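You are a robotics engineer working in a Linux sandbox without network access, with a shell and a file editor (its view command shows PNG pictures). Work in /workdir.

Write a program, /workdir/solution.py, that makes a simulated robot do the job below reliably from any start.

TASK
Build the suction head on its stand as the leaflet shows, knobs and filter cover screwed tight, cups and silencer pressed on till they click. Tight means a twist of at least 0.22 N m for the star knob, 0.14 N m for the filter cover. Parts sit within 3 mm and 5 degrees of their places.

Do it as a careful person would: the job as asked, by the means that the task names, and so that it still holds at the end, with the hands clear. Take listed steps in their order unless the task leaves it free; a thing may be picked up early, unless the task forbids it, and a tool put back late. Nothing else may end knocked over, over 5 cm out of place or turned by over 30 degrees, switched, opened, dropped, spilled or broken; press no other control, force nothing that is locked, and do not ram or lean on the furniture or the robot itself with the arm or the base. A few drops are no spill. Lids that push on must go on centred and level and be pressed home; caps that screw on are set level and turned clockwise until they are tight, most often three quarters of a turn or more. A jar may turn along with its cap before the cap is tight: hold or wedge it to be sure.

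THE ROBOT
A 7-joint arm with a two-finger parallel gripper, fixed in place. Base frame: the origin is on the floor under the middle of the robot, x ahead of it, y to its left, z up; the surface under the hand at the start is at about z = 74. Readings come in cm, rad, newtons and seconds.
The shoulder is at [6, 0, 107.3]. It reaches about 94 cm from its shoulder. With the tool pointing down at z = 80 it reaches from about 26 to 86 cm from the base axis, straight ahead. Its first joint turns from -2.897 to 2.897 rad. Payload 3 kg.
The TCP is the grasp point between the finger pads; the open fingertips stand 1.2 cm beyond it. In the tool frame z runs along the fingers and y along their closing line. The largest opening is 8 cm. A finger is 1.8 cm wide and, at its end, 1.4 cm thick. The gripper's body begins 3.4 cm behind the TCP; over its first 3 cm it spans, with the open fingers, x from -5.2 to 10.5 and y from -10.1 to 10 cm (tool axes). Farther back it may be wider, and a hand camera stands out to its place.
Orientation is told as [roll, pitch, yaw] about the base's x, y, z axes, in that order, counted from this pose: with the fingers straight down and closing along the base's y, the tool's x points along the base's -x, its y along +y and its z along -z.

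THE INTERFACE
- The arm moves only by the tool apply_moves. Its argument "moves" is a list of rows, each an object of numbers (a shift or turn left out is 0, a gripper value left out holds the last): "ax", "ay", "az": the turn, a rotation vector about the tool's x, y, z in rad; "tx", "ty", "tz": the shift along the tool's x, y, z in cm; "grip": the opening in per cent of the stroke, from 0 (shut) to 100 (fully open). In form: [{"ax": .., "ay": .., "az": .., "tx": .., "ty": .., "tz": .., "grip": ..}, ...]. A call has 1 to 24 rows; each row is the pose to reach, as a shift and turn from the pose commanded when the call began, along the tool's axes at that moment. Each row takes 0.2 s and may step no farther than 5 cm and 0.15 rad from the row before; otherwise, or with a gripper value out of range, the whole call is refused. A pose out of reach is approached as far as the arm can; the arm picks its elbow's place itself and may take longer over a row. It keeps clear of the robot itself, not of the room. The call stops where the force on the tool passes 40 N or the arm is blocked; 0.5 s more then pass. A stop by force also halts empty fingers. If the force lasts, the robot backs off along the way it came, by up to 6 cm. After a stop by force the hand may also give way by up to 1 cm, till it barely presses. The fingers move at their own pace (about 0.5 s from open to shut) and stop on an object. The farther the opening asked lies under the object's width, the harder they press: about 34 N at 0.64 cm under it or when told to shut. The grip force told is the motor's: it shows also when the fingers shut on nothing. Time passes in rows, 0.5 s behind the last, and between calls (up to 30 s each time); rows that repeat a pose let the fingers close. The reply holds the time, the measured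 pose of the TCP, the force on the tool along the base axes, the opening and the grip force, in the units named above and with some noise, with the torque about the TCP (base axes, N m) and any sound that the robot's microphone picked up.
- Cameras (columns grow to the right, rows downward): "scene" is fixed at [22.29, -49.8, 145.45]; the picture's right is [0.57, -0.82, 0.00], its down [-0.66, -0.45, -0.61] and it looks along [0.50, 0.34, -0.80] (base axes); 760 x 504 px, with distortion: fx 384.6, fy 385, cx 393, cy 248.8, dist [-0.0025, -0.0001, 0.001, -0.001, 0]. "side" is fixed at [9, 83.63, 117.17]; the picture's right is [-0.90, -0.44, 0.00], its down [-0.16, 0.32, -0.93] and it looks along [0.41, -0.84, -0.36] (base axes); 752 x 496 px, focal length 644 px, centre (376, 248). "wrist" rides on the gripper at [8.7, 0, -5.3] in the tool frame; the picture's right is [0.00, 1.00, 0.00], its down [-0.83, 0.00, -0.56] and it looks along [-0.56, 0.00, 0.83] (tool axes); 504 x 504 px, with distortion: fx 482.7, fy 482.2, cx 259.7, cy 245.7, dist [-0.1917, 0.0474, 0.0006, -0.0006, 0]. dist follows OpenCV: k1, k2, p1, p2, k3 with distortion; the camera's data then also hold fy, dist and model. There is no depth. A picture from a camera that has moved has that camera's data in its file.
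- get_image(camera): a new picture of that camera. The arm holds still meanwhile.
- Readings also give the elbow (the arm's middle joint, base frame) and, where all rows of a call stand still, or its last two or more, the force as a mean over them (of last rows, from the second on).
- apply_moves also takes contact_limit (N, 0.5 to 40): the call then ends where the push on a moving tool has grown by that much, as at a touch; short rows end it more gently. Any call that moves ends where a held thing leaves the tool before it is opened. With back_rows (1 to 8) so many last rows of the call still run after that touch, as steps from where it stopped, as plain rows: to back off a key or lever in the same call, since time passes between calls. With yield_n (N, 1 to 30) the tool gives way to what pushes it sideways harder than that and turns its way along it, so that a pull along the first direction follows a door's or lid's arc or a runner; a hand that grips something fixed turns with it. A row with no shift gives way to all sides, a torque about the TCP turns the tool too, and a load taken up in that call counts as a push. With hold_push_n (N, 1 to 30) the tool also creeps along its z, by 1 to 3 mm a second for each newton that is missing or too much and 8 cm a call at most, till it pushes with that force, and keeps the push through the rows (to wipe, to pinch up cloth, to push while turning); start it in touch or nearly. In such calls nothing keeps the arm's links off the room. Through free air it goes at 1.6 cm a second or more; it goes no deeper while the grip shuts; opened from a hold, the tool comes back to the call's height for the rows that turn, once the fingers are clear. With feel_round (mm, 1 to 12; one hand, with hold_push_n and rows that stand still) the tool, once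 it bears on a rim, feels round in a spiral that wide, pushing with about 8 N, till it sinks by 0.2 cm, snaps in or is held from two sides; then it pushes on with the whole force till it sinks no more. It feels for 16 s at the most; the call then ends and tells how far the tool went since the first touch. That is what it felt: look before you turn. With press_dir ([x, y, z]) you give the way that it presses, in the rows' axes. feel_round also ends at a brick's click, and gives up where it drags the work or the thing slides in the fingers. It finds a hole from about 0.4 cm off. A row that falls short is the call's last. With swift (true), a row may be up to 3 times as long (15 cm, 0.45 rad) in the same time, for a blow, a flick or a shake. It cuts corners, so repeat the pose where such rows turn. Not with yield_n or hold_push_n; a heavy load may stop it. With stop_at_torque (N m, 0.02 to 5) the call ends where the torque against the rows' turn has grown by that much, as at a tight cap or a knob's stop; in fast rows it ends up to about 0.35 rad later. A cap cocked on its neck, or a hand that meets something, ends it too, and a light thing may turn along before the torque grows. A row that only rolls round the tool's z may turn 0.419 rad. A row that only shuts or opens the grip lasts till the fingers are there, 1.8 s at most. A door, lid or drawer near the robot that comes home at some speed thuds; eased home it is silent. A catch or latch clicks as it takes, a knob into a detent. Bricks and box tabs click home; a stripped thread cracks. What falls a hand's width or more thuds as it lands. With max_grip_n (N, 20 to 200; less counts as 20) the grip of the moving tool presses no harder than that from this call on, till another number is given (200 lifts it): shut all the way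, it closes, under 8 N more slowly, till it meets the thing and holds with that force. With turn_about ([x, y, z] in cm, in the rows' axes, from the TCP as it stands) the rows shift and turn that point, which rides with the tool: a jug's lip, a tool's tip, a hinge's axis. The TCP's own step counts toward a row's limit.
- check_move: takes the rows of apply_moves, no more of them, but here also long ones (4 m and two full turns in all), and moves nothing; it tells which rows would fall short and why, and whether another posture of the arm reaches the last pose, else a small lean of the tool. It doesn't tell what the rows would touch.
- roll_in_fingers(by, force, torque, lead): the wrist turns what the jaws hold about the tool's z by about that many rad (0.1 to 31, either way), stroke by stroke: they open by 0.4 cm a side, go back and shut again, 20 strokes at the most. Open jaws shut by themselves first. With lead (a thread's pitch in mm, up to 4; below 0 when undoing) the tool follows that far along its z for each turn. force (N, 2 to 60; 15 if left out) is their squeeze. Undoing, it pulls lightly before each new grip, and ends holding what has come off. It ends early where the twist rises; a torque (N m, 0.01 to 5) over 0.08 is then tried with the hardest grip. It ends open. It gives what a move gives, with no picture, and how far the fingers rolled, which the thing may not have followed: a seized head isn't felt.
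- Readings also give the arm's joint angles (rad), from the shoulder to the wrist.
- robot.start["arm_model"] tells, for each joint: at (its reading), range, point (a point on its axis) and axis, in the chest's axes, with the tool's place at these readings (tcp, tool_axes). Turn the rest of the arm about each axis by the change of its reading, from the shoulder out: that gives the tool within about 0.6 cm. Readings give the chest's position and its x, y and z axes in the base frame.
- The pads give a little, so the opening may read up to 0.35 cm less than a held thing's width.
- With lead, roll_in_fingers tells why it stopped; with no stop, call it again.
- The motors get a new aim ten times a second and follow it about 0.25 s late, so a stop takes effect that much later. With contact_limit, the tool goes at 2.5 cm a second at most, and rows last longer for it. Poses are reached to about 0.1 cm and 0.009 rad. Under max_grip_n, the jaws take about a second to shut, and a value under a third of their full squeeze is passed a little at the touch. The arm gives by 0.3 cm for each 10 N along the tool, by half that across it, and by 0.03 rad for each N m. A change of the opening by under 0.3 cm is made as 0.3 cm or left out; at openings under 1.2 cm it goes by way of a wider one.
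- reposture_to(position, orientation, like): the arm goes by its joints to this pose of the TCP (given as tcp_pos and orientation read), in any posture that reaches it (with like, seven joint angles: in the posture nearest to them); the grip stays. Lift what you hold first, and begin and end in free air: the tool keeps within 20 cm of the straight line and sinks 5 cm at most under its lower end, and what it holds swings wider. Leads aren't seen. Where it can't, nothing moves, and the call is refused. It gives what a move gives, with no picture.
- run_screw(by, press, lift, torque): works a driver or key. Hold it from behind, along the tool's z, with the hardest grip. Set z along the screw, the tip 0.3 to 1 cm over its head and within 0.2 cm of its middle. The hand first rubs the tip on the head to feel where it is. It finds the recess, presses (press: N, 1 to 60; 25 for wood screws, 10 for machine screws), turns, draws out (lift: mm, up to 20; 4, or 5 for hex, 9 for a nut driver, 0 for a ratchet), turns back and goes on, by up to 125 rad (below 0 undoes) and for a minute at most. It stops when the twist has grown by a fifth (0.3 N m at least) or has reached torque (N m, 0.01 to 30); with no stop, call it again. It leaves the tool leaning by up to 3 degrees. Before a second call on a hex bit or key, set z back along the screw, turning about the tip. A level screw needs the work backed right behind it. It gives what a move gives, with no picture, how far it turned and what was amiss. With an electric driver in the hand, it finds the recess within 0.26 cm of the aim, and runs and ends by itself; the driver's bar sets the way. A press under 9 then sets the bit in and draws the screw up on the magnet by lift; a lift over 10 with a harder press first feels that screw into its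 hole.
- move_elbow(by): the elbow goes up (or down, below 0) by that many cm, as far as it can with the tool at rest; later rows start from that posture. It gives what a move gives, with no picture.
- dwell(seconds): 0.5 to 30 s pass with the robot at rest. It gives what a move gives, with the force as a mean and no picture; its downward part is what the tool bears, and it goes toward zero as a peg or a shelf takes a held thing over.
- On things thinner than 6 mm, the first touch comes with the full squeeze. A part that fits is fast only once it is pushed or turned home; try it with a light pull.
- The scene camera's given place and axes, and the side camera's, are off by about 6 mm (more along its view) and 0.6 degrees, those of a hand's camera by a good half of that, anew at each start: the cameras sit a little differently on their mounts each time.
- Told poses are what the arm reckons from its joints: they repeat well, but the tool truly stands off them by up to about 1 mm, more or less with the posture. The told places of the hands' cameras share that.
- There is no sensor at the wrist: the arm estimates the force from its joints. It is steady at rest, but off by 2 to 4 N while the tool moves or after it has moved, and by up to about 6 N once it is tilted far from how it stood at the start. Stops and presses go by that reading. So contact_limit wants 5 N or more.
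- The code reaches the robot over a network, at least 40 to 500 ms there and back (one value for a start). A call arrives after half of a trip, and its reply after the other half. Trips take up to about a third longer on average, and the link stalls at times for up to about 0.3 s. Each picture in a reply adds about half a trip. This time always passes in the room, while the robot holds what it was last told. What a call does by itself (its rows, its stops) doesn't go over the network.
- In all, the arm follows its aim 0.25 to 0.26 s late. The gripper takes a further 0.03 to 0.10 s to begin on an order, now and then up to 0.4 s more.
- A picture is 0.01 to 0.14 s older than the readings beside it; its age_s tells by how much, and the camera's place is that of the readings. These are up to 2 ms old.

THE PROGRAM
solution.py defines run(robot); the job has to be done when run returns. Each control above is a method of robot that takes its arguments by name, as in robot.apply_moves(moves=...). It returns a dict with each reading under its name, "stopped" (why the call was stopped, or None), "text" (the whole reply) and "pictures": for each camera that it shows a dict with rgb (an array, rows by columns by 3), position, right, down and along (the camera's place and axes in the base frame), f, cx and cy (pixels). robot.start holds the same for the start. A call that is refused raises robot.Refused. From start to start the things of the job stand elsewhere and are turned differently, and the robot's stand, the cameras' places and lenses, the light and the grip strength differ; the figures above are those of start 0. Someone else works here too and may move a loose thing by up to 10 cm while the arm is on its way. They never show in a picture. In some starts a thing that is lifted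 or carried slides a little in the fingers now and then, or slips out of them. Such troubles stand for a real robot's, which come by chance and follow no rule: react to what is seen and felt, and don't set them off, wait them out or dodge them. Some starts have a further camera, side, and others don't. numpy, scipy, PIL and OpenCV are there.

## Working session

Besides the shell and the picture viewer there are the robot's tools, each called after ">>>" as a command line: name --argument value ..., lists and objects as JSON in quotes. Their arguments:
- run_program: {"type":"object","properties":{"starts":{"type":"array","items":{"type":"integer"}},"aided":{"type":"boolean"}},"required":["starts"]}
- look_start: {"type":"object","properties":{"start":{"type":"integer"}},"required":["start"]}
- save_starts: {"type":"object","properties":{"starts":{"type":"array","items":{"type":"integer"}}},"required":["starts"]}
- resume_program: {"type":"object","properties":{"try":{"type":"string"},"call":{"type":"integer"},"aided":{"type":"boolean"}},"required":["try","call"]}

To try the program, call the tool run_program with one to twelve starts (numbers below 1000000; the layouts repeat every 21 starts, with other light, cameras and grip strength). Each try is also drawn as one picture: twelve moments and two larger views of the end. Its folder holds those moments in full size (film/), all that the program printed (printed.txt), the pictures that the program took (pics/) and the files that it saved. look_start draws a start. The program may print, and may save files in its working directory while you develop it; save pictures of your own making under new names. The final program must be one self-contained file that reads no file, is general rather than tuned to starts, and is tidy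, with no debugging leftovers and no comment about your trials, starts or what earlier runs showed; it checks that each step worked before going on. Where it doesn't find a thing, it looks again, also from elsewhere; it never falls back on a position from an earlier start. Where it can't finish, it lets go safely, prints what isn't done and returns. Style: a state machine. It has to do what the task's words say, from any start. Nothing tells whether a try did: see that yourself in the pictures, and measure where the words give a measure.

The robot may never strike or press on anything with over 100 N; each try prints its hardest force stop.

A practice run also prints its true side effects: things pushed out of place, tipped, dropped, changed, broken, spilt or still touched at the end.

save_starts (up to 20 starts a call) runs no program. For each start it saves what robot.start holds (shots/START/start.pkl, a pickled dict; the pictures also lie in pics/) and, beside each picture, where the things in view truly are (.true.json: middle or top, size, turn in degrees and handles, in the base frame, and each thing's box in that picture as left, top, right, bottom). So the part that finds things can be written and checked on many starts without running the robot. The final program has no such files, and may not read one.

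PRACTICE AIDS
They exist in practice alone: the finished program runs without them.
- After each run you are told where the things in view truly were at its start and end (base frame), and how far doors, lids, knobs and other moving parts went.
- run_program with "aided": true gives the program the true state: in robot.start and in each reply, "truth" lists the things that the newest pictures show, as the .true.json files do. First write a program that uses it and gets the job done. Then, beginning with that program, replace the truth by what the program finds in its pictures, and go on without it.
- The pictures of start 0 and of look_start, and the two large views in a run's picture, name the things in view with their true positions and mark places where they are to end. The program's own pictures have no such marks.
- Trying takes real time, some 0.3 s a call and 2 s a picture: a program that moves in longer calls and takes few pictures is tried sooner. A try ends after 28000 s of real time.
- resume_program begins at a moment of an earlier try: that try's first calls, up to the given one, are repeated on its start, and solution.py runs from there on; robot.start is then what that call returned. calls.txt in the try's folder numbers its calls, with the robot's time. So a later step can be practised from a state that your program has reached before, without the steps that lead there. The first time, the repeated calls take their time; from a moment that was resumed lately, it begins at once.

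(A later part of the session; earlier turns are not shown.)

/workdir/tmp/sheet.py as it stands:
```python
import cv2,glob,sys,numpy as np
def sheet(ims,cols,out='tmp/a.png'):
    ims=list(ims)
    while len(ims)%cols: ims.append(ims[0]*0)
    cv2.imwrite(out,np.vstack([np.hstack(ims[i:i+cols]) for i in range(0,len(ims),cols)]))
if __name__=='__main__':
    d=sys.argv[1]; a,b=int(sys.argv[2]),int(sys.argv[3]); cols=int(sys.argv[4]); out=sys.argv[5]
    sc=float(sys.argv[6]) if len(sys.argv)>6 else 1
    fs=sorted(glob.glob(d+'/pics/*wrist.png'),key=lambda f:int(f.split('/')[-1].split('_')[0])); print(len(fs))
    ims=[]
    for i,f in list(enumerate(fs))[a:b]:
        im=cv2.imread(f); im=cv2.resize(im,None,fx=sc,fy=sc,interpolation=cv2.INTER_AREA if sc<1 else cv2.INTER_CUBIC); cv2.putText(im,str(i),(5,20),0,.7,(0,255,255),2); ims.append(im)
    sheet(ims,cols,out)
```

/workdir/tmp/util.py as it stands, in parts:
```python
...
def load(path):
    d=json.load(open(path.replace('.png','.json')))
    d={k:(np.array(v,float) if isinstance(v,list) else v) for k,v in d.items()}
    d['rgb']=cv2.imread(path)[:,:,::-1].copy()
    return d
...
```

>>> run_program --starts '[5,6,7,8,9,10,11,12,13,14,15,16]'

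```text
start 5: the program ran to its end; ended at 57 s after 37 calls; force stops 0; side effects: none; picture: runs/013_start5/film.png
truly, at the start (base frame, cm): cross arm middle [47.1, 23.3, 77.1], turned 48.0 degrees; plunger spring middle [15.8, 45.3, 75.3], turned 120.0 degrees; brass collar middle [25.8, 51.9, 74.5], turned -70.0 degrees; plunger spring middle [34.2, 33.0, 75.3], turned -25.0 degrees; brass collar middle [19.9, 48.1, 74.5], turned -16.0 degrees; cross arm middle [54.2, 51.3, 77.1], turned 46.0 degrees; plunger spring middle [34.9, 63.1, 75.3], turned -31.0 degrees; brass collar middle [31.8, 59.8, 74.5], turned -163.0 degrees; plunger spring middle [17.7, 77.4, 76.3], turned -41.0 degrees; brass collar middle [18.0, 70.9, 75.5], turned -100.0 degrees; filter element middle [62.7, 11.3, 74.9], turned -35.0 degrees; vacuum ejector middle [75.3, 24.1, 77.1], turned 38.0 degrees; star knob middle [63.1, 36.9, 75.2], turned 175.0 degrees; bellows cup middle [5.4, 56.1, 75.3], turned -64.0 degrees; bellows cup middle [13.5, 82.7, 75.3], turned 43.0 degrees; star knob middle [57.7, 21.4, 76.2], turned 132.0 degrees
truly, at the end (base frame, cm): cross arm middle [47.1, 23.3, 77.1], turned 48.0 degrees; plunger spring middle [15.8, 45.3, 75.3], turned 120.0 degrees; brass collar middle [25.8, 51.9, 74.5], turned -70.0 degrees; plunger spring middle [34.2, 33.0, 75.3], turned -25.0 degrees; brass collar middle [19.9, 48.1, 74.5], turned -16.0 degrees; cross arm middle [54.2, 51.3, 77.1], turned 46.0 degrees; plunger spring middle [34.9, 63.1, 75.3], turned -31.0 degrees; brass collar middle [31.8, 59.8, 74.5], turned -163.0 degrees; plunger spring middle [17.7, 77.4, 76.3], turned -41.0 degrees; brass collar middle [18.0, 70.9, 75.5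], turned -100.0 degrees; filter element middle [62.7, 11.3, 74.9], turned -35.0 degrees; vacuum ejector middle [75.3, 24.1, 77.1], turned 38.0 degrees; star knob middle [63.1, 36.9, 75.2], turned 175.0 degrees; bellows cup middle [5.4, 56.1, 75.3], turned -64.0 degrees; bellows cup middle [13.5, 82.7, 75.3], turned 43.0 degrees; star knob middle [57.7, 21.4, 76.2], turned 132.0 degrees
0.58 0.62 18 09:35:05 09:35:57 57.3

start 6: the program ran to its end; ended at 55 s after 37 calls; force stops 0; side effects: none; picture: runs/013_start6/film.png
truly, at the start (base frame, cm): cross arm middle [49.4, 25.3, 77.1], turned -159.0 degrees; plunger spring middle [24.2, 44.6, 75.3], turned -173.0 degrees; brass collar middle [43.4, 76.5, 74.5], turned -147.0 degrees; plunger spring middle [61.4, 52.6, 75.3], turned -96.0 degrees; brass collar middle [30.2, 42.6, 74.5], turned 100.0 degrees; cross arm middle [72.4, 31.9, 77.1], turned -46.0 degrees; plunger spring middle [40.9, 71.3, 75.3], turned -141.0 degrees; brass collar middle [53.3, 61.1, 74.5], turned 125.0 degrees; plunger spring middle [17.1, 49.8, 75.3], turned -30.0 degrees; brass collar middle [28.1, 57.0, 75.5], turned 122.0 degrees; filter element middle [63.1, 36.2, 75.5], turned 157.0 degrees; vacuum ejector middle [55.5, 13.2, 76.1], turned 45.0 degrees; star knob middle [55.8, 47.8, 75.2], turned -130.0 degrees; bellows cup middle [24.4, 62.0, 76.3], turned 55.0 degrees; bellows cup middle [37.2, 34.9, 75.3], turned 119.0 degrees; star knob middle [58.6, 7.9, 75.2], turned -95.0 degrees
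truly, at the end (base frame, cm): cross arm middle [49.4, 25.3, 77.1], turned -159.0 degrees; plunger spring middle [24.2, 44.6, 75.3], turned -173.0 degrees; brass collar middle [43.4, 76.5, 74.5], turned -147.0 degrees; plunger spring middle [61.4, 52.6, 75.3], turned -96.0 degrees; brass collar middle [30.2, 42.6, 74.5], turned 100.0 degrees; cross arm middle [72.4, 31.9, 77.1], turned -46.0 degrees; plunger spring middle [40.9, 71.3, 75.3], turned -141.0 degrees; brass collar middle [53.3, 61.1, 74.5], turned 125.0 degrees; plunger spring middle [17.1, 49.8, 75.3], turned -30.0 degrees; brass collar middle [28.1, 57.0, 75.5], turned 122.0 degrees; filter element middle [63.1, 36.2, 75.5], turned 157.0 degrees; vacuum ejector middle [55.5, 13.2, 76.1], turned 45.0 degrees; star knob middle [55.8, 47.8, 75.2], turned -130.0 degrees; bellows cup middle [24.4, 62.0, 76.3], turned 55.0 degrees; bellows cup middle [37.2, 34.9, 75.3], turned 119.0 degrees; star knob middle [58.6, 7.9, 75.2], turned -95.0 degrees
0.56 0.55 18 09:35:07 09:35:59 54.8

start 7: the program ran to its end; ended at 64 s after 37 calls; force stops 0; side effects: none; picture: runs/013_start7/film.png
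truly, at the start (base frame, cm): cross arm middle [41.7, 13.9, 77.1], turned 0.0 degrees; plunger spring middle [37.5, 10.1, 75.3], turned -62.0 degrees; brass collar middle [50.7, 22.2, 74.5], turned -80.0 degrees; plunger spring middle [59.6, 22.0, 75.3], turned 106.0 degrees; brass collar middle [70.1, 26.9, 74.5], turned 142.0 degrees; cross arm middle [49.5, -3.8, 77.1], turned 34.0 degrees; plunger spring middle [66.5, 7.2, 75.3], turned 87.0 degrees; brass collar middle [80.0, 42.2, 74.5], turned 114.0 degrees; plunger spring middle [80.0, 34.1, 75.3], turned -9.0 degrees; brass collar middle [65.7, 14.7, 74.5], turned 87.0 degrees; filter element middle [60.6, -15.3, 75.5], turned -73.0 degrees; vacuum ejector middle [63.0, -7.1, 76.1], turned -54.0 degrees; star knob middle [71.9, 0.5, 75.2], turned -52.0 degrees; bellows cup middle [57.3, 58.2, 75.3], turned 111.0 degrees; bellows cup middle [48.9, 40.7, 76.3], turned -23.0 degrees; star knob middle [76.5, -26.7, 75.2], turned 67.0 degrees
truly, at the end (base frame, cm): cross arm middle [41.7, 13.9, 77.1], turned 0.0 degrees; plunger spring middle [37.5, 10.1, 75.3], turned -62.0 degrees; brass collar middle [50.7, 22.2, 74.5], turned -80.0 degrees; plunger spring middle [59.6, 22.0, 75.3], turned 106.0 degrees; brass collar middle [70.1, 26.9, 74.5], turned 142.0 degrees; cross arm middle [49.5, -3.8, 77.1], turned 34.0 degrees; plunger spring middle [66.5, 7.2, 75.3], turned 87.0 degrees; brass collar middle [80.0, 42.2, 74.5], turned 114.0 degrees; plunger spring middle [80.0, 34.1, 75.3], turned -9.0 degrees; brass collar middle [65.7, 14.7, 74.5], turned 87.0 degrees; filter element middle [60.6, -15.3, 75.5], turned -73.0 degrees; vacuum ejector middle [63.0, -7.1, 76.1], turned -54.0 degrees; star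 knob middle [71.9, 0.5, 75.2], turned -52.0 degrees; bellows cup middle [57.3, 58.2, 75.3], turned 111.0 degrees; bellows cup middle [48.9, 40.7, 76.3], turned -23.0 degrees; star knob middle [76.5, -26.7, 75.2], turned 67.0 degrees
0.49 0.49 18 09:34:41 09:35:42 63.5

start 8: the program ran to its end; ended at 58 s after 37 calls; force stops 0; side effects: none; picture: runs/013_start8/film.png
truly, at the start (base frame, cm): cross arm middle [60.2, 34.1, 77.1], turned -72.0 degrees; plunger spring middle [57.2, 56.3, 75.3], turned -146.0 degrees; brass collar middle [14.8, 51.6, 74.5], turned 80.0 degrees; plunger spring middle [45.4, 57.2, 75.3], turned 126.0 degrees; brass collar middle [23.6, 48.7, 75.1], turned -98.0 degrees; cross arm middle [37.0, 31.1, 77.1], turned 56.0 degrees; plunger spring middle [36.6, 82.9, 75.3], turned -78.0 degrees; brass collar middle [24.0, 41.7, 74.5], turned -49.0 degrees; plunger spring middle [45.4, 34.9, 75.3], turned -60.0 degrees; brass collar middle [28.0, 56.6, 75.5], turned 127.0 degrees; filter element middle [46.3, 23.1, 75.5], turned 81.0 degrees; vacuum ejector middle [50.4, 26.3, 76.1], turned -132.0 degrees; star knob middle [79.4, 30.8, 75.2], turned 127.0 degrees; bellows cup middle [13.4, 75.1, 75.3], turned -176.0 degrees; bellows cup middle [35.7, 48.9, 75.3], turned 67.0 degrees; star knob middle [59.5, 18.7, 75.2], turned 17.0 degrees
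truly, at the end (base frame, cm): cross arm middle [60.2, 34.1, 77.1], turned -72.0 degrees; plunger spring middle [57.2, 56.3, 75.3], turned -146.0 degrees; brass collar middle [14.8, 51.6, 74.5], turned 80.0 degrees; plunger spring middle [45.4, 57.2, 75.3], turned 126.0 degrees; brass collar middle [23.6, 48.7, 75.1], turned -98.0 degrees; cross arm middle [37.0, 31.1, 77.1], turned 56.0 degrees; plunger spring middle [36.6, 82.9, 75.3], turned -78.0 degrees; brass collar middle [24.0, 41.7, 74.5], turned -49.0 degrees; plunger spring middle [45.4, 34.9, 75.3], turned -60.0 degrees; brass collar middle [28.0, 56.6, 75.5], turned 127.0 degrees; filter element middle [46.3, 23.1, 75.5], turned 81.0 degrees; vacuum ejector middle [50.4, 26.3, 76.1], turned -132.0 degrees; star knob middle [79.4, 30.8, 75.2], turned 127.0 degrees; bellows cup middle [13.4, 75.1, 75.3], turned -176.0 degrees; bellows cup middle [35.7, 48.9, 75.3], turned 67.0 degrees; star knob middle [59.5, 18.7, 75.2], turned 17.0 degrees
0.66 0.58 18 09:34:40 09:35:39 58.1

start 9: the program ran to its end; ended at 52 s after 37 calls; force stops 0; side effects: none; picture: runs/013_start9/film.png
truly, at the start (base frame, cm): cross arm middle [48.0, 62.5, 77.1], turned -178.0 degrees; plunger spring middle [-10.8, 60.7, 75.3], turned 171.0 degrees; brass collar middle [-6.3, 34.5, 74.5], turned -177.0 degrees; plunger spring middle [14.3, 43.6, 76.3], turned 91.0 degrees; brass collar middle [19.2, 46.2, 74.5], turned 61.0 degrees; cross arm middle [50.6, 38.9, 77.1], turned 13.0 degrees; plunger spring middle [42.7, 43.4, 75.3], turned 76.0 degrees; brass collar middle [18.6, 67.8, 74.5], turned -109.0 degrees; plunger spring middle [36.5, 38.7, 75.3], turned 130.0 degrees; brass collar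 middle [2.1, 68.7, 74.5], turned 23.0 degrees; filter element middle [62.1, 65.4, 75.5], turned -158.0 degrees; vacuum ejector middle [71.5, 42.6, 77.1], turned -1.0 degrees; star knob middle [37.5, 64.5, 75.2], turned 18.0 degrees; bellows cup middle [13.6, 31.1, 75.3], turned -86.0 degrees; bellows cup middle [3.8, 32.0, 75.3], turned 43.0 degrees; star knob middle [82.3, 44.1, 75.2], turned 78.0 degrees
truly, at the end (base frame, cm): cross arm middle [48.0, 62.5, 77.1], turned -178.0 degrees; plunger spring middle [-10.8, 60.7, 75.3], turned 171.0 degrees; brass collar middle [-6.3, 34.5, 74.5], turned -177.0 degrees; plunger spring middle [14.3, 43.6, 76.3], turned 91.0 degrees; brass collar middle [19.2, 46.2, 74.5], turned 61.0 degrees; cross arm middle [50.6, 38.9, 77.1], turned 13.0 degrees; plunger spring middle [42.7, 43.4, 75.3], turned 76.0 degrees; brass collar middle [18.6, 67.8, 74.5], turned -109.0 degrees; plunger spring middle [36.5, 38.7, 75.3], turned 130.0 degrees; brass collar middle [2.1, 68.7, 74.5], turned 23.0 degrees; filter element middle [62.1, 65.4, 75.5], turned -158.0 degrees; vacuum ejector middle [71.5, 42.6, 77.1], turned -1.0 degrees; star knob middle [37.5, 64.5, 75.2], turned 18.0 degrees; bellows cup middle [13.6, 31.1, 75.3], turned -86.0 degrees; bellows cup middle [3.8, 32.0, 75.3], turned 43.0 degrees; star knob middle [82.3, 44.1, 75.2], turned 78.0 degrees
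0.58 0.56 18 09:34:38 09:35:34 52.2

start 10: the program ran to its end; ended at 60 s after 37 calls; force stops 0; side effects: none; picture: runs/013_start10/film.png
truly, at the start (base frame, cm): cross arm middle [51.2, -6.3, 77.1], turned -37.0 degrees; plunger spring middle [47.2, 23.9, 75.3], turned -67.0 degrees; brass collar middle [48.2, 48.3, 74.5], turned 102.0 degrees; plunger spring middle [81.0, 12.7, 75.3], turned -14.0 degrees; brass collar middle [76.1, 53.1, 74.5], turned 165.0 degrees; cross arm middle [71.9, -17.3, 77.1], turned -98.0 degrees; plunger spring middle [65.0, 46.8, 74.7], turned 0.0 degrees; brass collar middle [58.2, 19.5, 74.5], turned 7.0 degrees; plunger spring middle [81.4, 26.5, 75.3], turned -95.0 degrees; brass collar middle [74.1, 26.9, 75.5], turned 75.0 degrees; filter element middle [57.2, 8.9, 75.5], turned 36.0 degrees; vacuum ejector middle [86.4, -15.6, 76.1], turned -137.0 degrees; star knob middle [76.9, -6.9, 75.2], turned -42.0 degrees; bellows cup middle [48.1, 37.8, 75.3], turned -63.0 degrees; bellows cup middle [75.9, 33.1, 76.3], turned -139.0 degrees; star knob middle [77.4, -26.9, 75.2], turned 22.0 degrees
truly, at the end (base frame, cm): cross arm middle [51.2, -6.3, 77.1], turned -37.0 degrees; plunger spring middle [47.2, 23.9, 75.3], turned -67.0 degrees; brass collar middle [48.2, 48.3, 74.5], turned 102.0 degrees; plunger spring middle [81.0, 12.7, 75.3], turned -14.0 degrees; brass collar middle [76.1, 53.1, 74.5], turned 165.0 degrees; cross arm middle [71.9, -17.3, 77.1], turned -98.0 degrees; plunger spring middle [65.0, 46.8, 74.7], turned 0.0 degrees; brass collar middle [58.2, 19.5, 74.5], turned 7.0 degrees; plunger spring middle [81.4, 26.5, 75.3], turned -95.0 degrees; brass collar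 middle [74.1, 26.9, 75.5], turned 75.0 degrees; filter element middle [57.2, 8.9, 75.5], turned 36.0 degrees; vacuum ejector middle [86.4, -15.6, 76.1], turned -137.0 degrees; star knob middle [76.9, -6.9, 75.2], turned -42.0 degrees; bellows cup middle [48.1, 37.8, 75.3], turned -63.0 degrees; bellows cup middle [75.9, 33.1, 76.3], turned -139.0 degrees; star knob middle [77.4, -26.9, 75.2], turned 22.0 degrees
0.48 0.47 18 09:34:21 09:35:19 59.8

start 11: the program ran to its end; ended at 51 s after 37 calls; force stops 0; side effects: none; picture: runs/013_start11/film.png
truly, at the start (base frame, cm): cross arm middle [84.4, 13.1, 77.1], turned -140.0 degrees; plunger spring middle [34.3, 30.9, 75.3], turned -49.0 degrees; brass collar middle [44.0, 29.2, 74.5], turned 150.0 degrees; plunger spring middle [38.6, 50.0, 76.3], turned -119.0 degrees; brass collar middle [18.8, 46.5, 75.5], turned 52.0 degrees; cross arm middle [68.2, 5.4, 77.1], turned -39.0 degrees; plunger spring middle [35.0, 25.1, 75.3], turned -177.0 degrees; brass collar middle [64.1, 30.2, 74.5], turned 169.0 degrees; plunger spring middle [59.9, 26.4, 76.3], turned 146.0 degrees; brass collar middle [60.3, 34.5, 74.5], turned 70.0 degrees; filter element middle [88.2, -5.1, 75.5], turned -10.0 degrees; vacuum ejector middle [50.4, 12.8, 76.1], turned -96.0 degrees; star knob middle [78.0, -17.1, 75.2], turned 107.0 degrees; bellows cup middle [32.3, 62.4, 76.3], turned 138.0 degrees; bellows cup middle [26.6, 44.9, 76.3], turned 9.0 degrees; star knob middle [74.0, 21.9, 75.2], turned -122.0 degrees
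truly, at the end (base frame, cm): cross arm middle [84.4, 13.1, 77.1], turned -140.0 degrees; plunger spring middle [34.3, 30.9, 75.3], turned -49.0 degrees; brass collar middle [44.0, 29.2, 74.5], turned 150.0 degrees; plunger spring middle [38.6, 50.0, 76.3], turned -119.0 degrees; brass collar middle [18.8, 46.5, 75.5], turned 52.0 degrees; cross arm middle [68.2, 5.4, 77.1], turned -39.0 degrees; plunger spring middle [35.0, 25.1, 75.3], turned -177.0 degrees; brass collar middle [64.1, 30.2, 74.5], turned 169.0 degrees; plunger spring middle [59.9, 26.4, 76.3], turned 146.0 degrees; brass collar middle [60.3, 34.5, 74.5], turned 70.0 degrees; filter element middle [88.2, -5.1, 75.5], turned -10.0 degrees; vacuum ejector middle [50.4, 12.8, 76.1], turned -96.0 degrees; star knob middle [78.0, -17.1, 75.2], turned 107.0 degrees; bellows cup middle [32.3, 62.4, 76.3], turned 138.0 degrees; bellows cup middle [26.6, 44.9, 76.3], turned 9.0 degrees; star knob middle [74.0, 21.9, 75.2], turned -122.0 degrees
0.6 0.49 18 09:34:22 09:35:14 51.2

start 12: the program ran to its end; ended at 67 s after 37 calls; force stops 0; side effects: none; picture: runs/013_start12/film.png
truly, at the start (base frame, cm): cross arm middle [41.6, 23.1, 77.1], turned -3.0 degrees; plunger spring middle [47.1, 22.0, 75.3], turned -39.0 degrees; brass collar middle [71.1, 32.6, 74.5], turned 20.0 degrees; plunger spring middle [53.0, 18.1, 75.3], turned -82.0 degrees; brass collar middle [47.4, 52.1, 75.5], turned -169.0 degrees; cross arm middle [47.8, 6.6, 77.1], turned -47.0 degrees; plunger spring middle [64.9, 26.2, 75.3], turned -136.0 degrees; brass collar middle [41.2, 51.3, 74.5], turned -170.0 degrees; plunger spring middle [47.9, 28.7, 75.3], turned -174.0 degrees; brass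 collar middle [51.9, 34.4, 74.5], turned 105.0 degrees; filter element middle [59.1, -31.1, 75.5], turned 174.0 degrees; vacuum ejector middle [46.2, -3.7, 76.1], turned -9.0 degrees; star knob middle [78.8, -27.4, 75.2], turned 17.0 degrees; bellows cup middle [76.6, 33.3, 75.3], turned 13.0 degrees; bellows cup middle [56.4, 58.0, 76.3], turned -47.0 degrees; star knob middle [74.2, -17.4, 75.2], turned -90.0 degrees
truly, at the end (base frame, cm): cross arm middle [41.6, 23.1, 77.1], turned -3.0 degrees; plunger spring middle [47.1, 22.0, 75.3], turned -39.0 degrees; brass collar middle [71.1, 32.6, 74.5], turned 20.0 degrees; plunger spring middle [53.0, 18.1, 75.3], turned -82.0 degrees; brass collar middle [47.4, 52.1, 75.5], turned -169.0 degrees; cross arm middle [47.8, 6.6, 77.1], turned -47.0 degrees; plunger spring middle [64.9, 26.2, 75.3], turned -136.0 degrees; brass collar middle [41.2, 51.3, 74.5], turned -170.0 degrees; plunger spring middle [47.9, 28.7, 75.3], turned -174.0 degrees; brass collar middle [51.9, 34.4, 74.5], turned 105.0 degrees; filter element middle [59.1, -31.1, 75.5], turned 174.0 degrees; vacuum ejector middle [46.2, -3.7, 76.1], turned -9.0 degrees; star knob middle [78.8, -27.4, 75.2], turned 17.0 degrees; bellows cup middle [76.6, 33.3, 75.3], turned 13.0 degrees; bellows cup middle [56.4, 58.0, 76.3], turned -47.0 degrees; star knob middle [74.2, -17.4, 75.2], turned -90.0 degrees
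0.48 0.58 18 09:34:22 09:35:26 66.7

start 13: the program ran to its end; ended at 73 s after 37 calls; force stops 0; side effects: none; picture: runs/013_start13/film.png
truly, at the start (base frame, cm): cross arm middle [59.2, -40.0, 77.1], turned -131.0 degrees; plunger spring middle [36.4, 22.2, 75.3], turned -51.0 degrees; brass collar middle [26.8, 20.5, 74.5], turned 159.0 degrees; plunger spring middle [26.8, 38.0, 75.3], turned 121.0 degrees; brass collar middle [60.3, 26.2, 74.5], turned 149.0 degrees; cross arm middle [43.3, -4.4, 77.1], turned -111.0 degrees; plunger spring middle [50.1, 23.5, 75.3], turned -99.0 degrees; brass collar middle [34.4, 32.3, 75.5], turned 46.0 degrees; plunger spring middle [64.7, 49.4, 75.3], turned -51.0 degrees; brass collar middle [58.7, 6.2, 74.5], turned 65.0 degrees; filter element middle [47.3, -12.7, 75.5], turned -38.0 degrees; vacuum ejector middle [38.1, -31.2, 77.1], turned 102.0 degrees; star knob middle [28.3, -34.7, 75.2], turned 70.0 degrees; bellows cup middle [44.1, 57.8, 75.3], turned 38.0 degrees; bellows cup middle [32.3, 7.9, 75.3], turned 157.0 degrees; star knob middle [53.8, -15.9, 75.2], turned -104.0 degrees
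truly, at the end (base frame, cm): cross arm middle [59.2, -40.0, 77.1], turned -131.0 degrees; plunger spring middle [36.4, 22.2, 75.3], turned -51.0 degrees; brass collar middle [26.8, 20.5, 74.5], turned 159.0 degrees; plunger spring middle [26.8, 38.0, 75.3], turned 121.0 degrees; brass collar middle [60.3, 26.2, 74.5], turned 149.0 degrees; cross arm middle [43.3, -4.4, 77.1], turned -111.0 degrees; plunger spring middle [50.1, 23.5, 75.3], turned -99.0 degrees; brass collar middle [34.4, 32.3, 75.5], turned 46.0 degrees; plunger spring middle [64.7, 49.4, 75.3], turned -51.0 degrees; brass collar middle [58.7, 6.2, 74.5], turned 65.0 degrees; filter element middle [47.3, -12.7, 75.5], turned -38.0 degrees; vacuum ejector middle [38.1, -31.2, 77.1], turned 102.0 degrees; star knob middle [28.3, -34.7, 75.2], turned 70.0 degrees; bellows cup middle [44.1, 57.8, 75.3], turned 38.0 degrees; bellows cup middle [32.3, 7.9, 75.3], turned 157.0 degrees; bellows cup middle [58.0, 16.9, 75.3], turned 158.0 degrees
0.53 0.53 18 09:35:02 09:36:02 72.8

start 14: the program ran to its end; ended at 54 s after 37 calls; force stops 0; side effects: none; picture: runs/013_start14/film.png
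truly, at the start (base frame, cm): cross arm middle [57.4, 13.5, 77.1], turned -169.0 degrees; plunger spring middle [29.5, 43.8, 74.7], turned -91.0 degrees; brass collar middle [46.0, 61.1, 75.1], turned 87.0 degrees; plunger spring middle [28.3, 17.4, 75.3], turned 112.0 degrees; brass collar middle [45.6, 36.7, 74.5], turned 172.0 degrees; cross arm middle [44.3, 1.5, 77.1], turned 158.0 degrees; plunger spring middle [61.9, 53.0, 75.3], turned 175.0 degrees; brass collar middle [60.2, 28.9, 74.5], turned 125.0 degrees; plunger spring middle [40.6, 70.3, 75.3], turned 124.0 degrees; brass collar middle [35.8, 61.1, 75.1], turned -55.0 degrees; filter element middle [31.2, 9.8, 75.5], turned -102.0 degrees; vacuum ejector middle [36.7, 18.2, 75.1], turned -92.0 degrees; star knob middle [68.3, -6.3, 75.2], turned 140.0 degrees; bellows cup middle [29.0, 65.2, 75.3], turned 83.0 degrees; bellows cup middle [28.5, 48.7, 75.3], turned 173.0 degrees; star knob middle [57.9, -7.7, 75.2], turned 169.0 degrees
truly, at the end (base frame, cm): cross arm middle [57.4, 13.5, 77.1], turned -169.0 degrees; plunger spring middle [29.5, 43.8, 74.7], turned -91.0 degrees; brass collar middle [46.0, 61.1, 75.1], turned 87.0 degrees; plunger spring middle [28.3, 17.4, 75.3], turned 112.0 degrees; brass collar middle [45.6, 36.7, 74.5], turned 172.0 degrees; cross arm middle [44.3, 1.5, 77.1], turned 158.0 degrees; plunger spring middle [61.9, 53.0, 75.3], turned 175.0 degrees; brass collar middle [60.2, 28.9, 74.5], turned 125.0 degrees; plunger spring middle [40.6, 70.3, 75.3], turned 124.0 degrees; brass collar middle [35.8, 61.1, 75.1], turned -55.0 degrees; filter element middle [31.2, 9.8, 75.5], turned -102.0 degrees; vacuum ejector middle [36.7, 18.2, 75.1], turned -92.0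 degrees; star knob middle [68.3, -6.3, 75.2], turned 140.0 degrees; bellows cup middle [29.0, 65.2, 75.3], turned 83.0 degrees; bellows cup middle [28.5, 48.7, 75.3], turned 173.0 degrees; star knob middle [57.9, -7.7, 75.2], turned 169.0 degrees
0.56 0.63 18 09:34:21 09:35:16 53.9

start 15: the program ran to its end; ended at 58 s after 38 calls; force stops 0; side effects: none; picture: runs/013_start15/film.png
truly, at the start (base frame, cm): cross arm middle [44.5, 25.0, 77.1], turned -141.0 degrees; plunger spring middle [31.2, 34.3, 75.3], turned -145.0 degrees; brass collar middle [23.8, 49.9, 75.5], turned 128.0 degrees; plunger spring middle [13.5, 70.0, 75.3], turned 54.0 degrees; brass collar middle [7.7, 52.1, 74.5], turned -112.0 degrees; cross arm middle [87.1, 20.4, 77.1], turned -148.0 degrees; plunger spring middle [31.7, 63.5, 76.3], turned 46.0 degrees; brass collar middle [35.3, 25.9, 74.5], turned 162.0 degrees; plunger spring middle [15.7, 73.4, 75.3], turned 133.0 degrees; brass collar middle [27.9, 41.3, 74.5], turned -138.0 degrees; filter element middle [56.2, 28.6, 75.5], turned -22.0 degrees; vacuum ejector middle [57.2, 1.6, 76.1], turned 88.0 degrees; star knob middle [87.9, 8.5, 75.2], turned -122.0 degrees; bellows cup middle [39.6, 72.6, 75.3], turned 10.0 degrees; bellows cup middle [33.5, 48.7, 75.3], turned 170.0 degrees; star knob middle [55.7, 18.0, 75.2], turned -164.0 degrees
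truly, at the end (base frame, cm): cross arm middle [44.5, 25.0, 77.1], turned -141.0 degrees; plunger spring middle [31.2, 34.3, 75.3], turned -145.0 degrees; brass collar middle [23.8, 49.9, 75.5], turned 128.0 degrees; plunger spring middle [13.5, 70.0, 75.3], turned 54.0 degrees; brass collar middle [7.7, 52.1, 74.5], turned -112.0 degrees; cross arm middle [87.1, 20.4, 77.1], turned -148.0 degrees; plunger spring middle [31.7, 63.5, 76.3], turned 46.0 degrees; brass collar middle [35.3, 25.9, 74.5], turned 162.0 degrees; plunger spring middle [15.7, 73.4, 75.3], turned 133.0 degrees; brass collar middle [27.9, 41.3, 74.5], turned -138.0 degrees; filter element middle [56.2, 28.6, 75.5], turned -22.0 degrees; vacuum ejector middle [57.2, 1.6, 76.1], turned 88.0 degrees; star knob middle [87.9, 8.5, 75.2], turned -122.0 degrees; bellows cup middle [39.6, 72.6, 75.3], turned 10.0 degrees; bellows cup middle [33.5, 48.7, 75.3], turned 170.0 degrees; star knob middle [55.7, 18.0, 75.2], turned -164.0 degrees
0.57 0.54 18 09:34:42 09:35:38 58.0
{'stopped': None, 'text': 'every row is in reach', 'every row is in reach': '', 'pictures': {}}

start 16: the program ran to its end; ended at 54 s after 37 calls; force stops 0; side effects: none; picture: runs/013_start16/film.png
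truly, at the start (base frame, cm): cross arm middle [60.3, 20.7, 77.1], turned -36.0 degrees; plunger spring middle [45.1, 33.9, 76.3], turned 65.0 degrees; brass collar middle [5.1, 53.5, 74.5], turned 91.0 degrees; plunger spring middle [16.4, 54.7, 76.3], turned 120.0 degrees; brass collar middle [38.2, 32.1, 74.5], turned 77.0 degrees; cross arm middle [65.6, 17.8, 77.1], turned -45.0 degrees; plunger spring middle [17.0, 65.0, 75.3], turned 29.0 degrees; brass collar middle [18.5, 41.1, 74.5], turned 28.0 degrees; plunger spring middle [26.0, 73.0, 75.3], turned 105.0 degrees; brass collar middle [21.2, 48.0, 75.5], turned 8.0 degrees; filter element middle [66.1, -4.1, 75.5], turned -177.0 degrees; vacuum ejector middle [76.9, -9.1, 76.1], turned 100.0 degrees; star knob middle [78.1, 8.1, 76.2], turned -87.0 degrees; bellows cup middle [39.8, 36.8, 75.4], turned 62.0 degrees; bellows cup middle [11.1, 48.7, 75.3], turned -145.0 degrees; star knob middle [91.2, 8.9, 75.2], turned -26.0 degrees
truly, at the end (base frame, cm): cross arm middle [60.3, 20.7, 77.1], turned -36.0 degrees; plunger spring middle [45.1, 33.9, 76.3], turned 65.0 degrees; brass collar middle [5.1, 53.5, 74.5], turned 91.0 degrees; plunger spring middle [16.4, 54.7, 76.3], turned 120.0 degrees; brass collar middle [38.2, 32.1, 74.5], turned 77.0 degrees; cross arm middle [65.6, 17.8, 77.1], turned -45.0 degrees; plunger spring middle [17.0, 65.0, 75.3], turned 29.0 degrees; brass collar middle [18.5, 41.1, 74.5], turned 28.0 degrees; plunger spring middle [26.0, 73.0, 75.3], turned 105.0 degrees; brass collar middle [21.2, 48.0, 75.5], turned 8.0 degrees; filter element middle [66.1, -4.1, 75.5], turned -177.0 degrees; vacuum ejector middle [76.9, -9.1, 76.1], turned 100.0 degrees; star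 knob middle [78.1, 8.1, 76.2], turned -87.0 degrees; bellows cup middle [39.8, 36.8, 75.4], turned 62.0 degrees; bellows cup middle [11.1, 48.7, 75.3], turned -145.0 degrees; star knob middle [91.2, 8.9, 75.2], turned -26.0 degrees
0.21 0.63 18 09:35:07 09:35:56 53.8
```

>>> run_program --starts '[17,18,19,20,21]'

```text
start 17: the program ran to its end; ended at 57 s after 37 calls; force stops 0; side effects: none; picture: runs/014_start17/film.png
truly, at the start (base frame, cm): cross arm middle [27.7, 25.9, 77.1], turned -6.0 degrees; plunger spring middle [59.6, 38.8, 75.3], turned -154.0 degrees; brass collar middle [42.6, 57.3, 75.5], turned -145.0 degrees; plunger spring middle [49.7, 29.7, 76.3], turned 96.0 degrees; brass collar middle [42.0, 41.8, 74.5], turned -73.0 degrees; cross arm middle [40.3, -20.4, 77.1], turned 85.0 degrees; plunger spring middle [37.8, 39.7, 75.3], turned 178.0 degrees; brass collar middle [48.7, 64.7, 75.5], turned 67.0 degrees; plunger spring middle [43.6, 79.7, 75.3], turned 137.0 degrees; brass collar middle [49.1, 55.6, 75.5], turned 148.0 degrees; filter element middle [31.3, 9.8, 75.5], turned 109.0 degrees; vacuum ejector middle [36.3, 22.5, 76.1], turned 126.0 degrees; star knob middle [60.3, 22.3, 75.2], turned -78.0 degrees; bellows cup middle [29.7, 44.3, 75.3], turned 1.0 degrees; bellows cup middle [58.2, 44.8, 75.3], turned 19.0 degrees; star knob middle [40.5, 13.6, 75.2], turned -147.0 degrees
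truly, at the end (base frame, cm): cross arm middle [27.7, 25.9, 77.1], turned -6.0 degrees; plunger spring middle [59.6, 38.8, 75.3], turned -154.0 degrees; brass collar middle [42.6, 57.3, 75.5], turned -145.0 degrees; plunger spring middle [49.7, 29.7, 76.3], turned 96.0 degrees; brass collar middle [42.0, 41.8, 74.5], turned -73.0 degrees; cross arm middle [40.3, -20.4, 77.1], turned 85.0 degrees; plunger spring middle [37.8, 39.7, 75.3], turned 178.0 degrees; brass collar middle [48.7, 64.7, 75.5], turned 67.0 degrees; plunger spring middle [43.6, 79.7, 75.3], turned 137.0 degrees; brass collar middle [49.1, 55.6, 75.5], turned 148.0 degrees; filter element middle [31.3, 9.8, 75.5], turned 109.0 degrees; vacuum ejector middle [36.3, 22.5, 76.1], turned 126.0 degrees; star knob middle [60.3, 22.3, 75.2], turned -78.0 degrees; bellows cup middle [29.7, 44.3, 75.3], turned 1.0 degrees; bellows cup middle [58.2, 44.8, 75.3], turned 19.0 degrees; star knob middle [40.5, 13.6, 75.2], turned -147.0 degrees
0.45 0.47 18 09:36:30 09:37:19 56.5

start 18: the program ran to its end; ended at 57 s after 37 calls; force stops 0; side effects: none; picture: runs/014_start18/film.png
truly, at the start (base frame, cm): cross arm middle [76.0, 12.9, 77.1], turned 146.0 degrees; plunger spring middle [24.7, 45.7, 76.3], turned -59.0 degrees; brass collar middle [27.4, 32.6, 74.5], turned -96.0 degrees; plunger spring middle [56.7, 34.6, 74.7], turned 39.0 degrees; brass collar middle [49.0, 15.1, 74.5], turned 48.0 degrees; cross arm middle [79.1, -16.2, 77.1], turned 63.0 degrees; plunger spring middle [59.4, 47.8, 75.3], turned 28.0 degrees; brass collar middle [32.0, 44.5, 75.5], turned 145.0 degrees; plunger spring middle [20.4, 47.3, 75.3], turned -91.0 degrees; brass collar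 middle [41.3, 68.3, 74.5], turned 4.0 degrees; filter element middle [87.8, 2.9, 76.5], turned -9.0 degrees; vacuum ejector middle [51.8, 9.6, 76.1], turned 136.0 degrees; star knob middle [65.4, 15.2, 75.2], turned 173.0 degrees; bellows cup middle [33.4, 63.2, 75.3], turned -55.0 degrees; bellows cup middle [46.4, 22.6, 75.3], turned -75.0 degrees; star knob middle [91.0, -8.5, 75.2], turned 138.0 degrees
truly, at the end (base frame, cm): cross arm middle [76.0, 12.9, 77.1], turned 146.0 degrees; plunger spring middle [24.7, 45.7, 76.3], turned -59.0 degrees; brass collar middle [27.4, 32.6, 74.5], turned -96.0 degrees; plunger spring middle [56.7, 34.6, 74.7], turned 39.0 degrees; brass collar middle [49.0, 15.1, 74.5], turned 48.0 degrees; cross arm middle [79.1, -16.2, 77.1], turned 63.0 degrees; plunger spring middle [59.4, 47.8, 75.3], turned 28.0 degrees; brass collar middle [32.0, 44.5, 75.5], turned 145.0 degrees; plunger spring middle [20.4, 47.3, 75.3], turned -91.0 degrees; brass collar middle [41.3, 68.3, 74.5], turned 4.0 degrees; filter element middle [87.8, 2.9, 76.5], turned -9.0 degrees; vacuum ejector middle [51.8, 9.6, 76.1], turned 136.0 degrees; star knob middle [65.4, 15.2, 75.2], turned 173.0 degrees; bellows cup middle [33.4, 63.2, 75.3], turned -55.0 degrees; bellows cup middle [46.4, 22.6, 75.3], turned -75.0 degrees; star knob middle [91.0, -8.5, 75.2], turned 138.0 degrees
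0.63 0.52 18 09:36:50 09:37:42 56.5

start 19: the program ran to its end; ended at 55 s after 37 calls; force stops 0; side effects: none; picture: runs/014_start19/film.png
truly, at the start (base frame, cm): cross arm middle [72.1, 4.3, 77.1], turned 140.0 degrees; plunger spring middle [11.3, 81.3, 75.3], turned 55.0 degrees; brass collar middle [31.2, 52.2, 74.5], turned 73.0 degrees; plunger spring middle [27.3, 47.1, 75.3], turned -153.0 degrees; brass collar middle [31.4, 63.1, 75.5], turned 28.0 degrees; cross arm middle [54.4, 3.7, 77.1], turned 34.0 degrees; brass collar middle [37.5, 79.8, 74.5], turned -149.0 degrees; plunger spring middle [32.1, 81.4, 75.3], turned -30.0 degrees; brass collar middle [28.0, 77.9, 74.5], turned 96.0 degrees; filter element middle [30.3, 36.3, 75.5], turned -12.0 degrees; vacuum ejector middle [53.7, 15.9, 76.1], turned -153.0 degrees; star knob middle [49.1, 21.0, 75.2], turned -6.0 degrees; bellows cup middle [16.1, 70.9, 76.3], turned -43.0 degrees; bellows cup middle [9.4, 50.1, 75.3], turned -27.0 degrees; star knob middle [73.8, 18.8, 76.2], turned -39.0 degrees; bellows cup middle [21.7, 55.5, 76.3], turned -89.0 degrees
truly, at the end (base frame, cm): cross arm middle [72.1, 4.3, 77.1], turned 140.0 degrees; plunger spring middle [11.3, 81.3, 75.3], turned 55.0 degrees; brass collar middle [31.2, 52.2, 74.5], turned 73.0 degrees; plunger spring middle [27.3, 47.1, 75.3], turned -153.0 degrees; brass collar middle [31.4, 63.1, 75.5], turned 28.0 degrees; cross arm middle [54.4, 3.7, 77.1], turned 34.0 degrees; plunger spring middle [48.2, 42.5, 76.3], turned 48.0 degrees; brass collar middle [37.5, 79.8, 74.5], turned -149.0 degrees; plunger spring middle [32.1, 81.4, 75.3], turned -30.0 degrees; brass collar middle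 [28.0, 77.9, 74.5], turned 96.0 degrees; filter element middle [30.3, 36.3, 75.5], turned -12.0 degrees; vacuum ejector middle [53.7, 15.9, 76.1], turned -153.0 degrees; star knob middle [49.1, 21.0, 75.2], turned -6.0 degrees; bellows cup middle [16.1, 70.9, 76.3], turned -43.0 degrees; bellows cup middle [9.4, 50.1, 75.3], turned -27.0 degrees; star knob middle [73.8, 18.8, 76.2], turned -39.0 degrees
0.42 0.51 18 09:36:31 09:37:19 55.0

start 20: the program ran to its end; ended at 58 s after 37 calls; force stops 0; side effects: none; picture: runs/014_start20/film.png
truly, at the start (base frame, cm): cross arm middle [54.5, -19.2, 77.1], turned 85.0 degrees; plunger spring middle [40.6, -6.9, 75.3], turned 63.0 degrees; brass collar middle [35.6, 25.9, 75.0], turned 83.0 degrees; plunger spring middle [47.9, -7.9, 76.3], turned 71.0 degrees; brass collar middle [65.6, 12.6, 74.5], turned 173.0 degrees; cross arm middle [68.3, -34.3, 77.1], turned 156.0 degrees; plunger spring middle [63.5, 13.2, 74.7], turned -178.0 degrees; brass collar middle [56.2, 16.7, 75.5], turned -92.0 degrees; plunger spring middle [66.3, 27.7, 75.3], turned 171.0 degrees; brass collar middle [65.4, -0.8, 74.5], turned 53.0 degrees; filter element middle [48.9, -31.6, 75.5], turned 145.0 degrees; vacuum ejector middle [54.7, -14.2, 75.1], turned 1.0 degrees; star knob middle [33.6, -51.6, 75.2], turned -138.0 degrees; bellows cup middle [45.9, 6.9, 75.3], turned -173.0 degrees; bellows cup middle [39.8, 36.8, 75.5], turned 20.0 degrees; star knob middle [45.1, -56.5, 75.2], turned 176.0 degrees
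truly, at the end (base frame, cm): cross arm middle [54.5, -19.2, 77.1], turned 85.0 degrees; plunger spring middle [40.6, -6.9, 75.3], turned 63.0 degrees; brass collar middle [35.6, 25.9, 75.0], turned 83.0 degrees; plunger spring middle [47.9, -7.9, 76.3], turned 71.0 degrees; brass collar middle [65.6, 12.6, 74.5], turned 173.0 degrees; cross arm middle [68.3, -34.3, 77.1], turned 156.0 degrees; plunger spring middle [63.5, 13.2, 74.7], turned -178.0 degrees; brass collar middle [56.2, 16.7, 75.5], turned -92.0 degrees; plunger spring middle [66.3, 27.7, 75.3], turned 171.0 degrees; brass collar middle [65.4, -0.8, 74.5], turned 53.0 degrees; filter element middle [48.9, -31.6, 75.5], turned 145.0 degrees; vacuum ejector middle [54.7, -14.2, 75.1], turned 1.0 degrees; star knob middle [33.6, -51.6, 75.2], turned -138.0 degrees; bellows cup middle [45.9, 6.9, 75.3], turned -173.0 degrees; bellows cup middle [39.8, 36.8, 75.5], turned 20.0 degrees; star knob middle [45.1, -56.5, 75.2], turned 176.0 degrees
0.59 0.64 18 09:36:30 09:37:20 58.1

start 21: the program ran to its end; ended at 54 s after 37 calls; force stops 0; side effects: none; picture: runs/014_start21/film.png
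truly, at the start (base frame, cm): cross arm middle [53.2, -24.3, 77.1], turned -172.0 degrees; plunger spring middle [68.1, 3.4, 75.3], turned -61.0 degrees; brass collar middle [62.1, -4.5, 74.5], turned 175.0 degrees; plunger spring middle [63.3, -8.4, 75.3], turned -64.0 degrees; brass collar middle [50.3, 27.1, 75.5], turned -159.0 degrees; cross arm middle [38.5, -19.8, 77.1], turned -26.0 degrees; plunger spring middle [64.0, 0.7, 75.3], turned -39.0 degrees; brass collar middle [31.9, 10.5, 74.5], turned -159.0 degrees; plunger spring middle [33.3, 31.3, 75.3], turned -165.0 degrees; brass collar middle [69.8, -3.6, 74.5], turned 110.0 degrees; filter element middle [45.0, -45.4, 76.5], turned 89.0 degrees; vacuum ejector middle [58.9, -22.7, 76.1], turned -158.0 degrees; star knob middle [63.5, -51.2, 75.2], turned 18.0 degrees; bellows cup middle [56.8, 28.5, 76.3], turned -151.0 degrees; bellows cup middle [69.6, 26.1, 75.3], turned 77.0 degrees; star knob middle [42.7, -54.7, 75.2], turned 109.0 degrees
truly, at the end (base frame, cm): cross arm middle [53.2, -24.3, 77.1], turned -172.0 degrees; plunger spring middle [68.1, 3.4, 75.3], turned -61.0 degrees; brass collar middle [62.1, -4.5, 74.5], turned 175.0 degrees; plunger spring middle [63.3, -8.4, 75.3], turned -64.0 degrees; brass collar middle [50.3, 27.1, 75.5], turned -159.0 degrees; cross arm middle [38.5, -19.8, 77.1], turned -26.0 degrees; plunger spring middle [64.0, 0.7, 75.3], turned -39.0 degrees; brass collar middle [31.9, 10.5, 74.5], turned -159.0 degrees; plunger spring middle [33.3, 31.3, 75.3], turned -165.0 degrees; brass collar middle [69.8, -3.6, 74.5], turned 110.0 degrees; filter element middle [45.0, -45.4, 76.5], turned 89.0 degrees; vacuum ejector middle [58.9, -22.7, 76.1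], turned -158.0 degrees; star knob middle [63.5, -51.2, 75.2], turned 18.0 degrees; bellows cup middle [56.8, 28.5, 76.3], turned -151.0 degrees; bellows cup middle [69.6, 26.1, 75.3], turned 77.0 degrees; star knob middle [42.7, -54.7, 75.2], turned 109.0 degrees
0.47 0.62 18 09:36:29 09:37:17 53.6
```

```bash
cd /workdir; mkdir -p data; for d in runs/012_start* runs/013_start* runs/014_start*; do n=${d##*start}; cp $d/rec.pkl data/$n.pkl; done; ls runs/012_start1; python3 tmp/sheet.py runs/014_start20 0 18 6 tmp/a.png 0.65; cd tmp; python3 - <<'E'
import pickle,numpy as np
np.set_printoptions(precision=2,suppress=True,linewidth=160)
D=[];E=[]
for i in range(1,22):
    r=pickle.load(open(f'/workdir/data/{i}.pkl','rb'))['rec']
    for pic,R,p,q,qp,gR,gp in r: D.append(q-qp); E.append(p-gp)
D=np.array(D);E=np.array(E); print(np.abs(D).mean(0),np.percentile(np.abs(D),95,axis=0),np.abs(D).max(0)); print(E.std(0),np.abs(E).max(0))
r=pickle.load(open(f'/workdir/data/20.pkl','rb'))['rec']
for e in r[::3]+r[-5:]: print(e[3],e[4])
E
```

```text
calls.txt
film
film.png
pics
printed.txt
rec.pkl
solution.py
19
[0.26 0.02 0.29 0.   0.09 0.01 0.06] [0.67 0.08 0.7  0.01 0.3  0.04 0.2 ] [1.46 0.58 1.4  0.04 0.58 0.21 0.58]
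[0.03 0.03 0.04] [0.1  0.1  0.12]
[ 0.41 -0.29 -0.46  2.31 -0.11  1.4   0.1 ] [-0.09 -0.26 -0.    2.31 -0.    1.39 -0.  ]
[ 0.15 -0.56 -0.46  2.52 -0.2   1.43  0.2 ] [-0.36 -0.5  -0.    2.53 -0.    1.41 -0.  ]
[ 0.77  0.05  0.11  1.97 -0.    1.43 -0.  ] [ 0.88  0.05 -0.    1.97 -0.    1.43 -0.  ]
[ 0.33  0.17 -0.25  1.81  0.04  1.46 -0.04] [ 0.09  0.17 -0.    1.81 -0.    1.46 -0.  ]
[-0.29  0.58 -0.58  1.31  0.29  1.49 -0.16] [-0.71  0.51 -0.    1.32  0.    1.46 -0.  ]
[ 0.33 -0.19 -0.47  2.52 -0.31  0.85 -1.12] [-0.1  -0.17 -0.04  2.52 -0.21  0.84 -1.2 ]
[ 0.14 -0.01 -0.39  2.31  0.4   1.15  0.73] [-0.36 -0.01  0.1   2.31  0.4   1.15  0.73]
[ 0.25 -0.28 -0.36  2.65 -0.14  0.91 -0.  ] [-0.1  -0.26 -0.    2.65 -0.02  0.9  -0.09]
[ 0.33 -0.19 -0.47  2.52 -0.31  0.85 -1.12] [-0.1  -0.17 -0.04  2.52 -0.21  0.84 -1.2 ]
[ 0.47  0.03 -0.55  2.41  0.05  0.56 -3.26] [-0.09  0.02  0.01  2.41  0.02  0.56 -3.24]
[ 0.35 -0.32 -0.27  2.73 -1.08  0.68 -1.26] [ 0.17 -0.31 -0.09  2.74 -1.02  0.63 -1.29]
```

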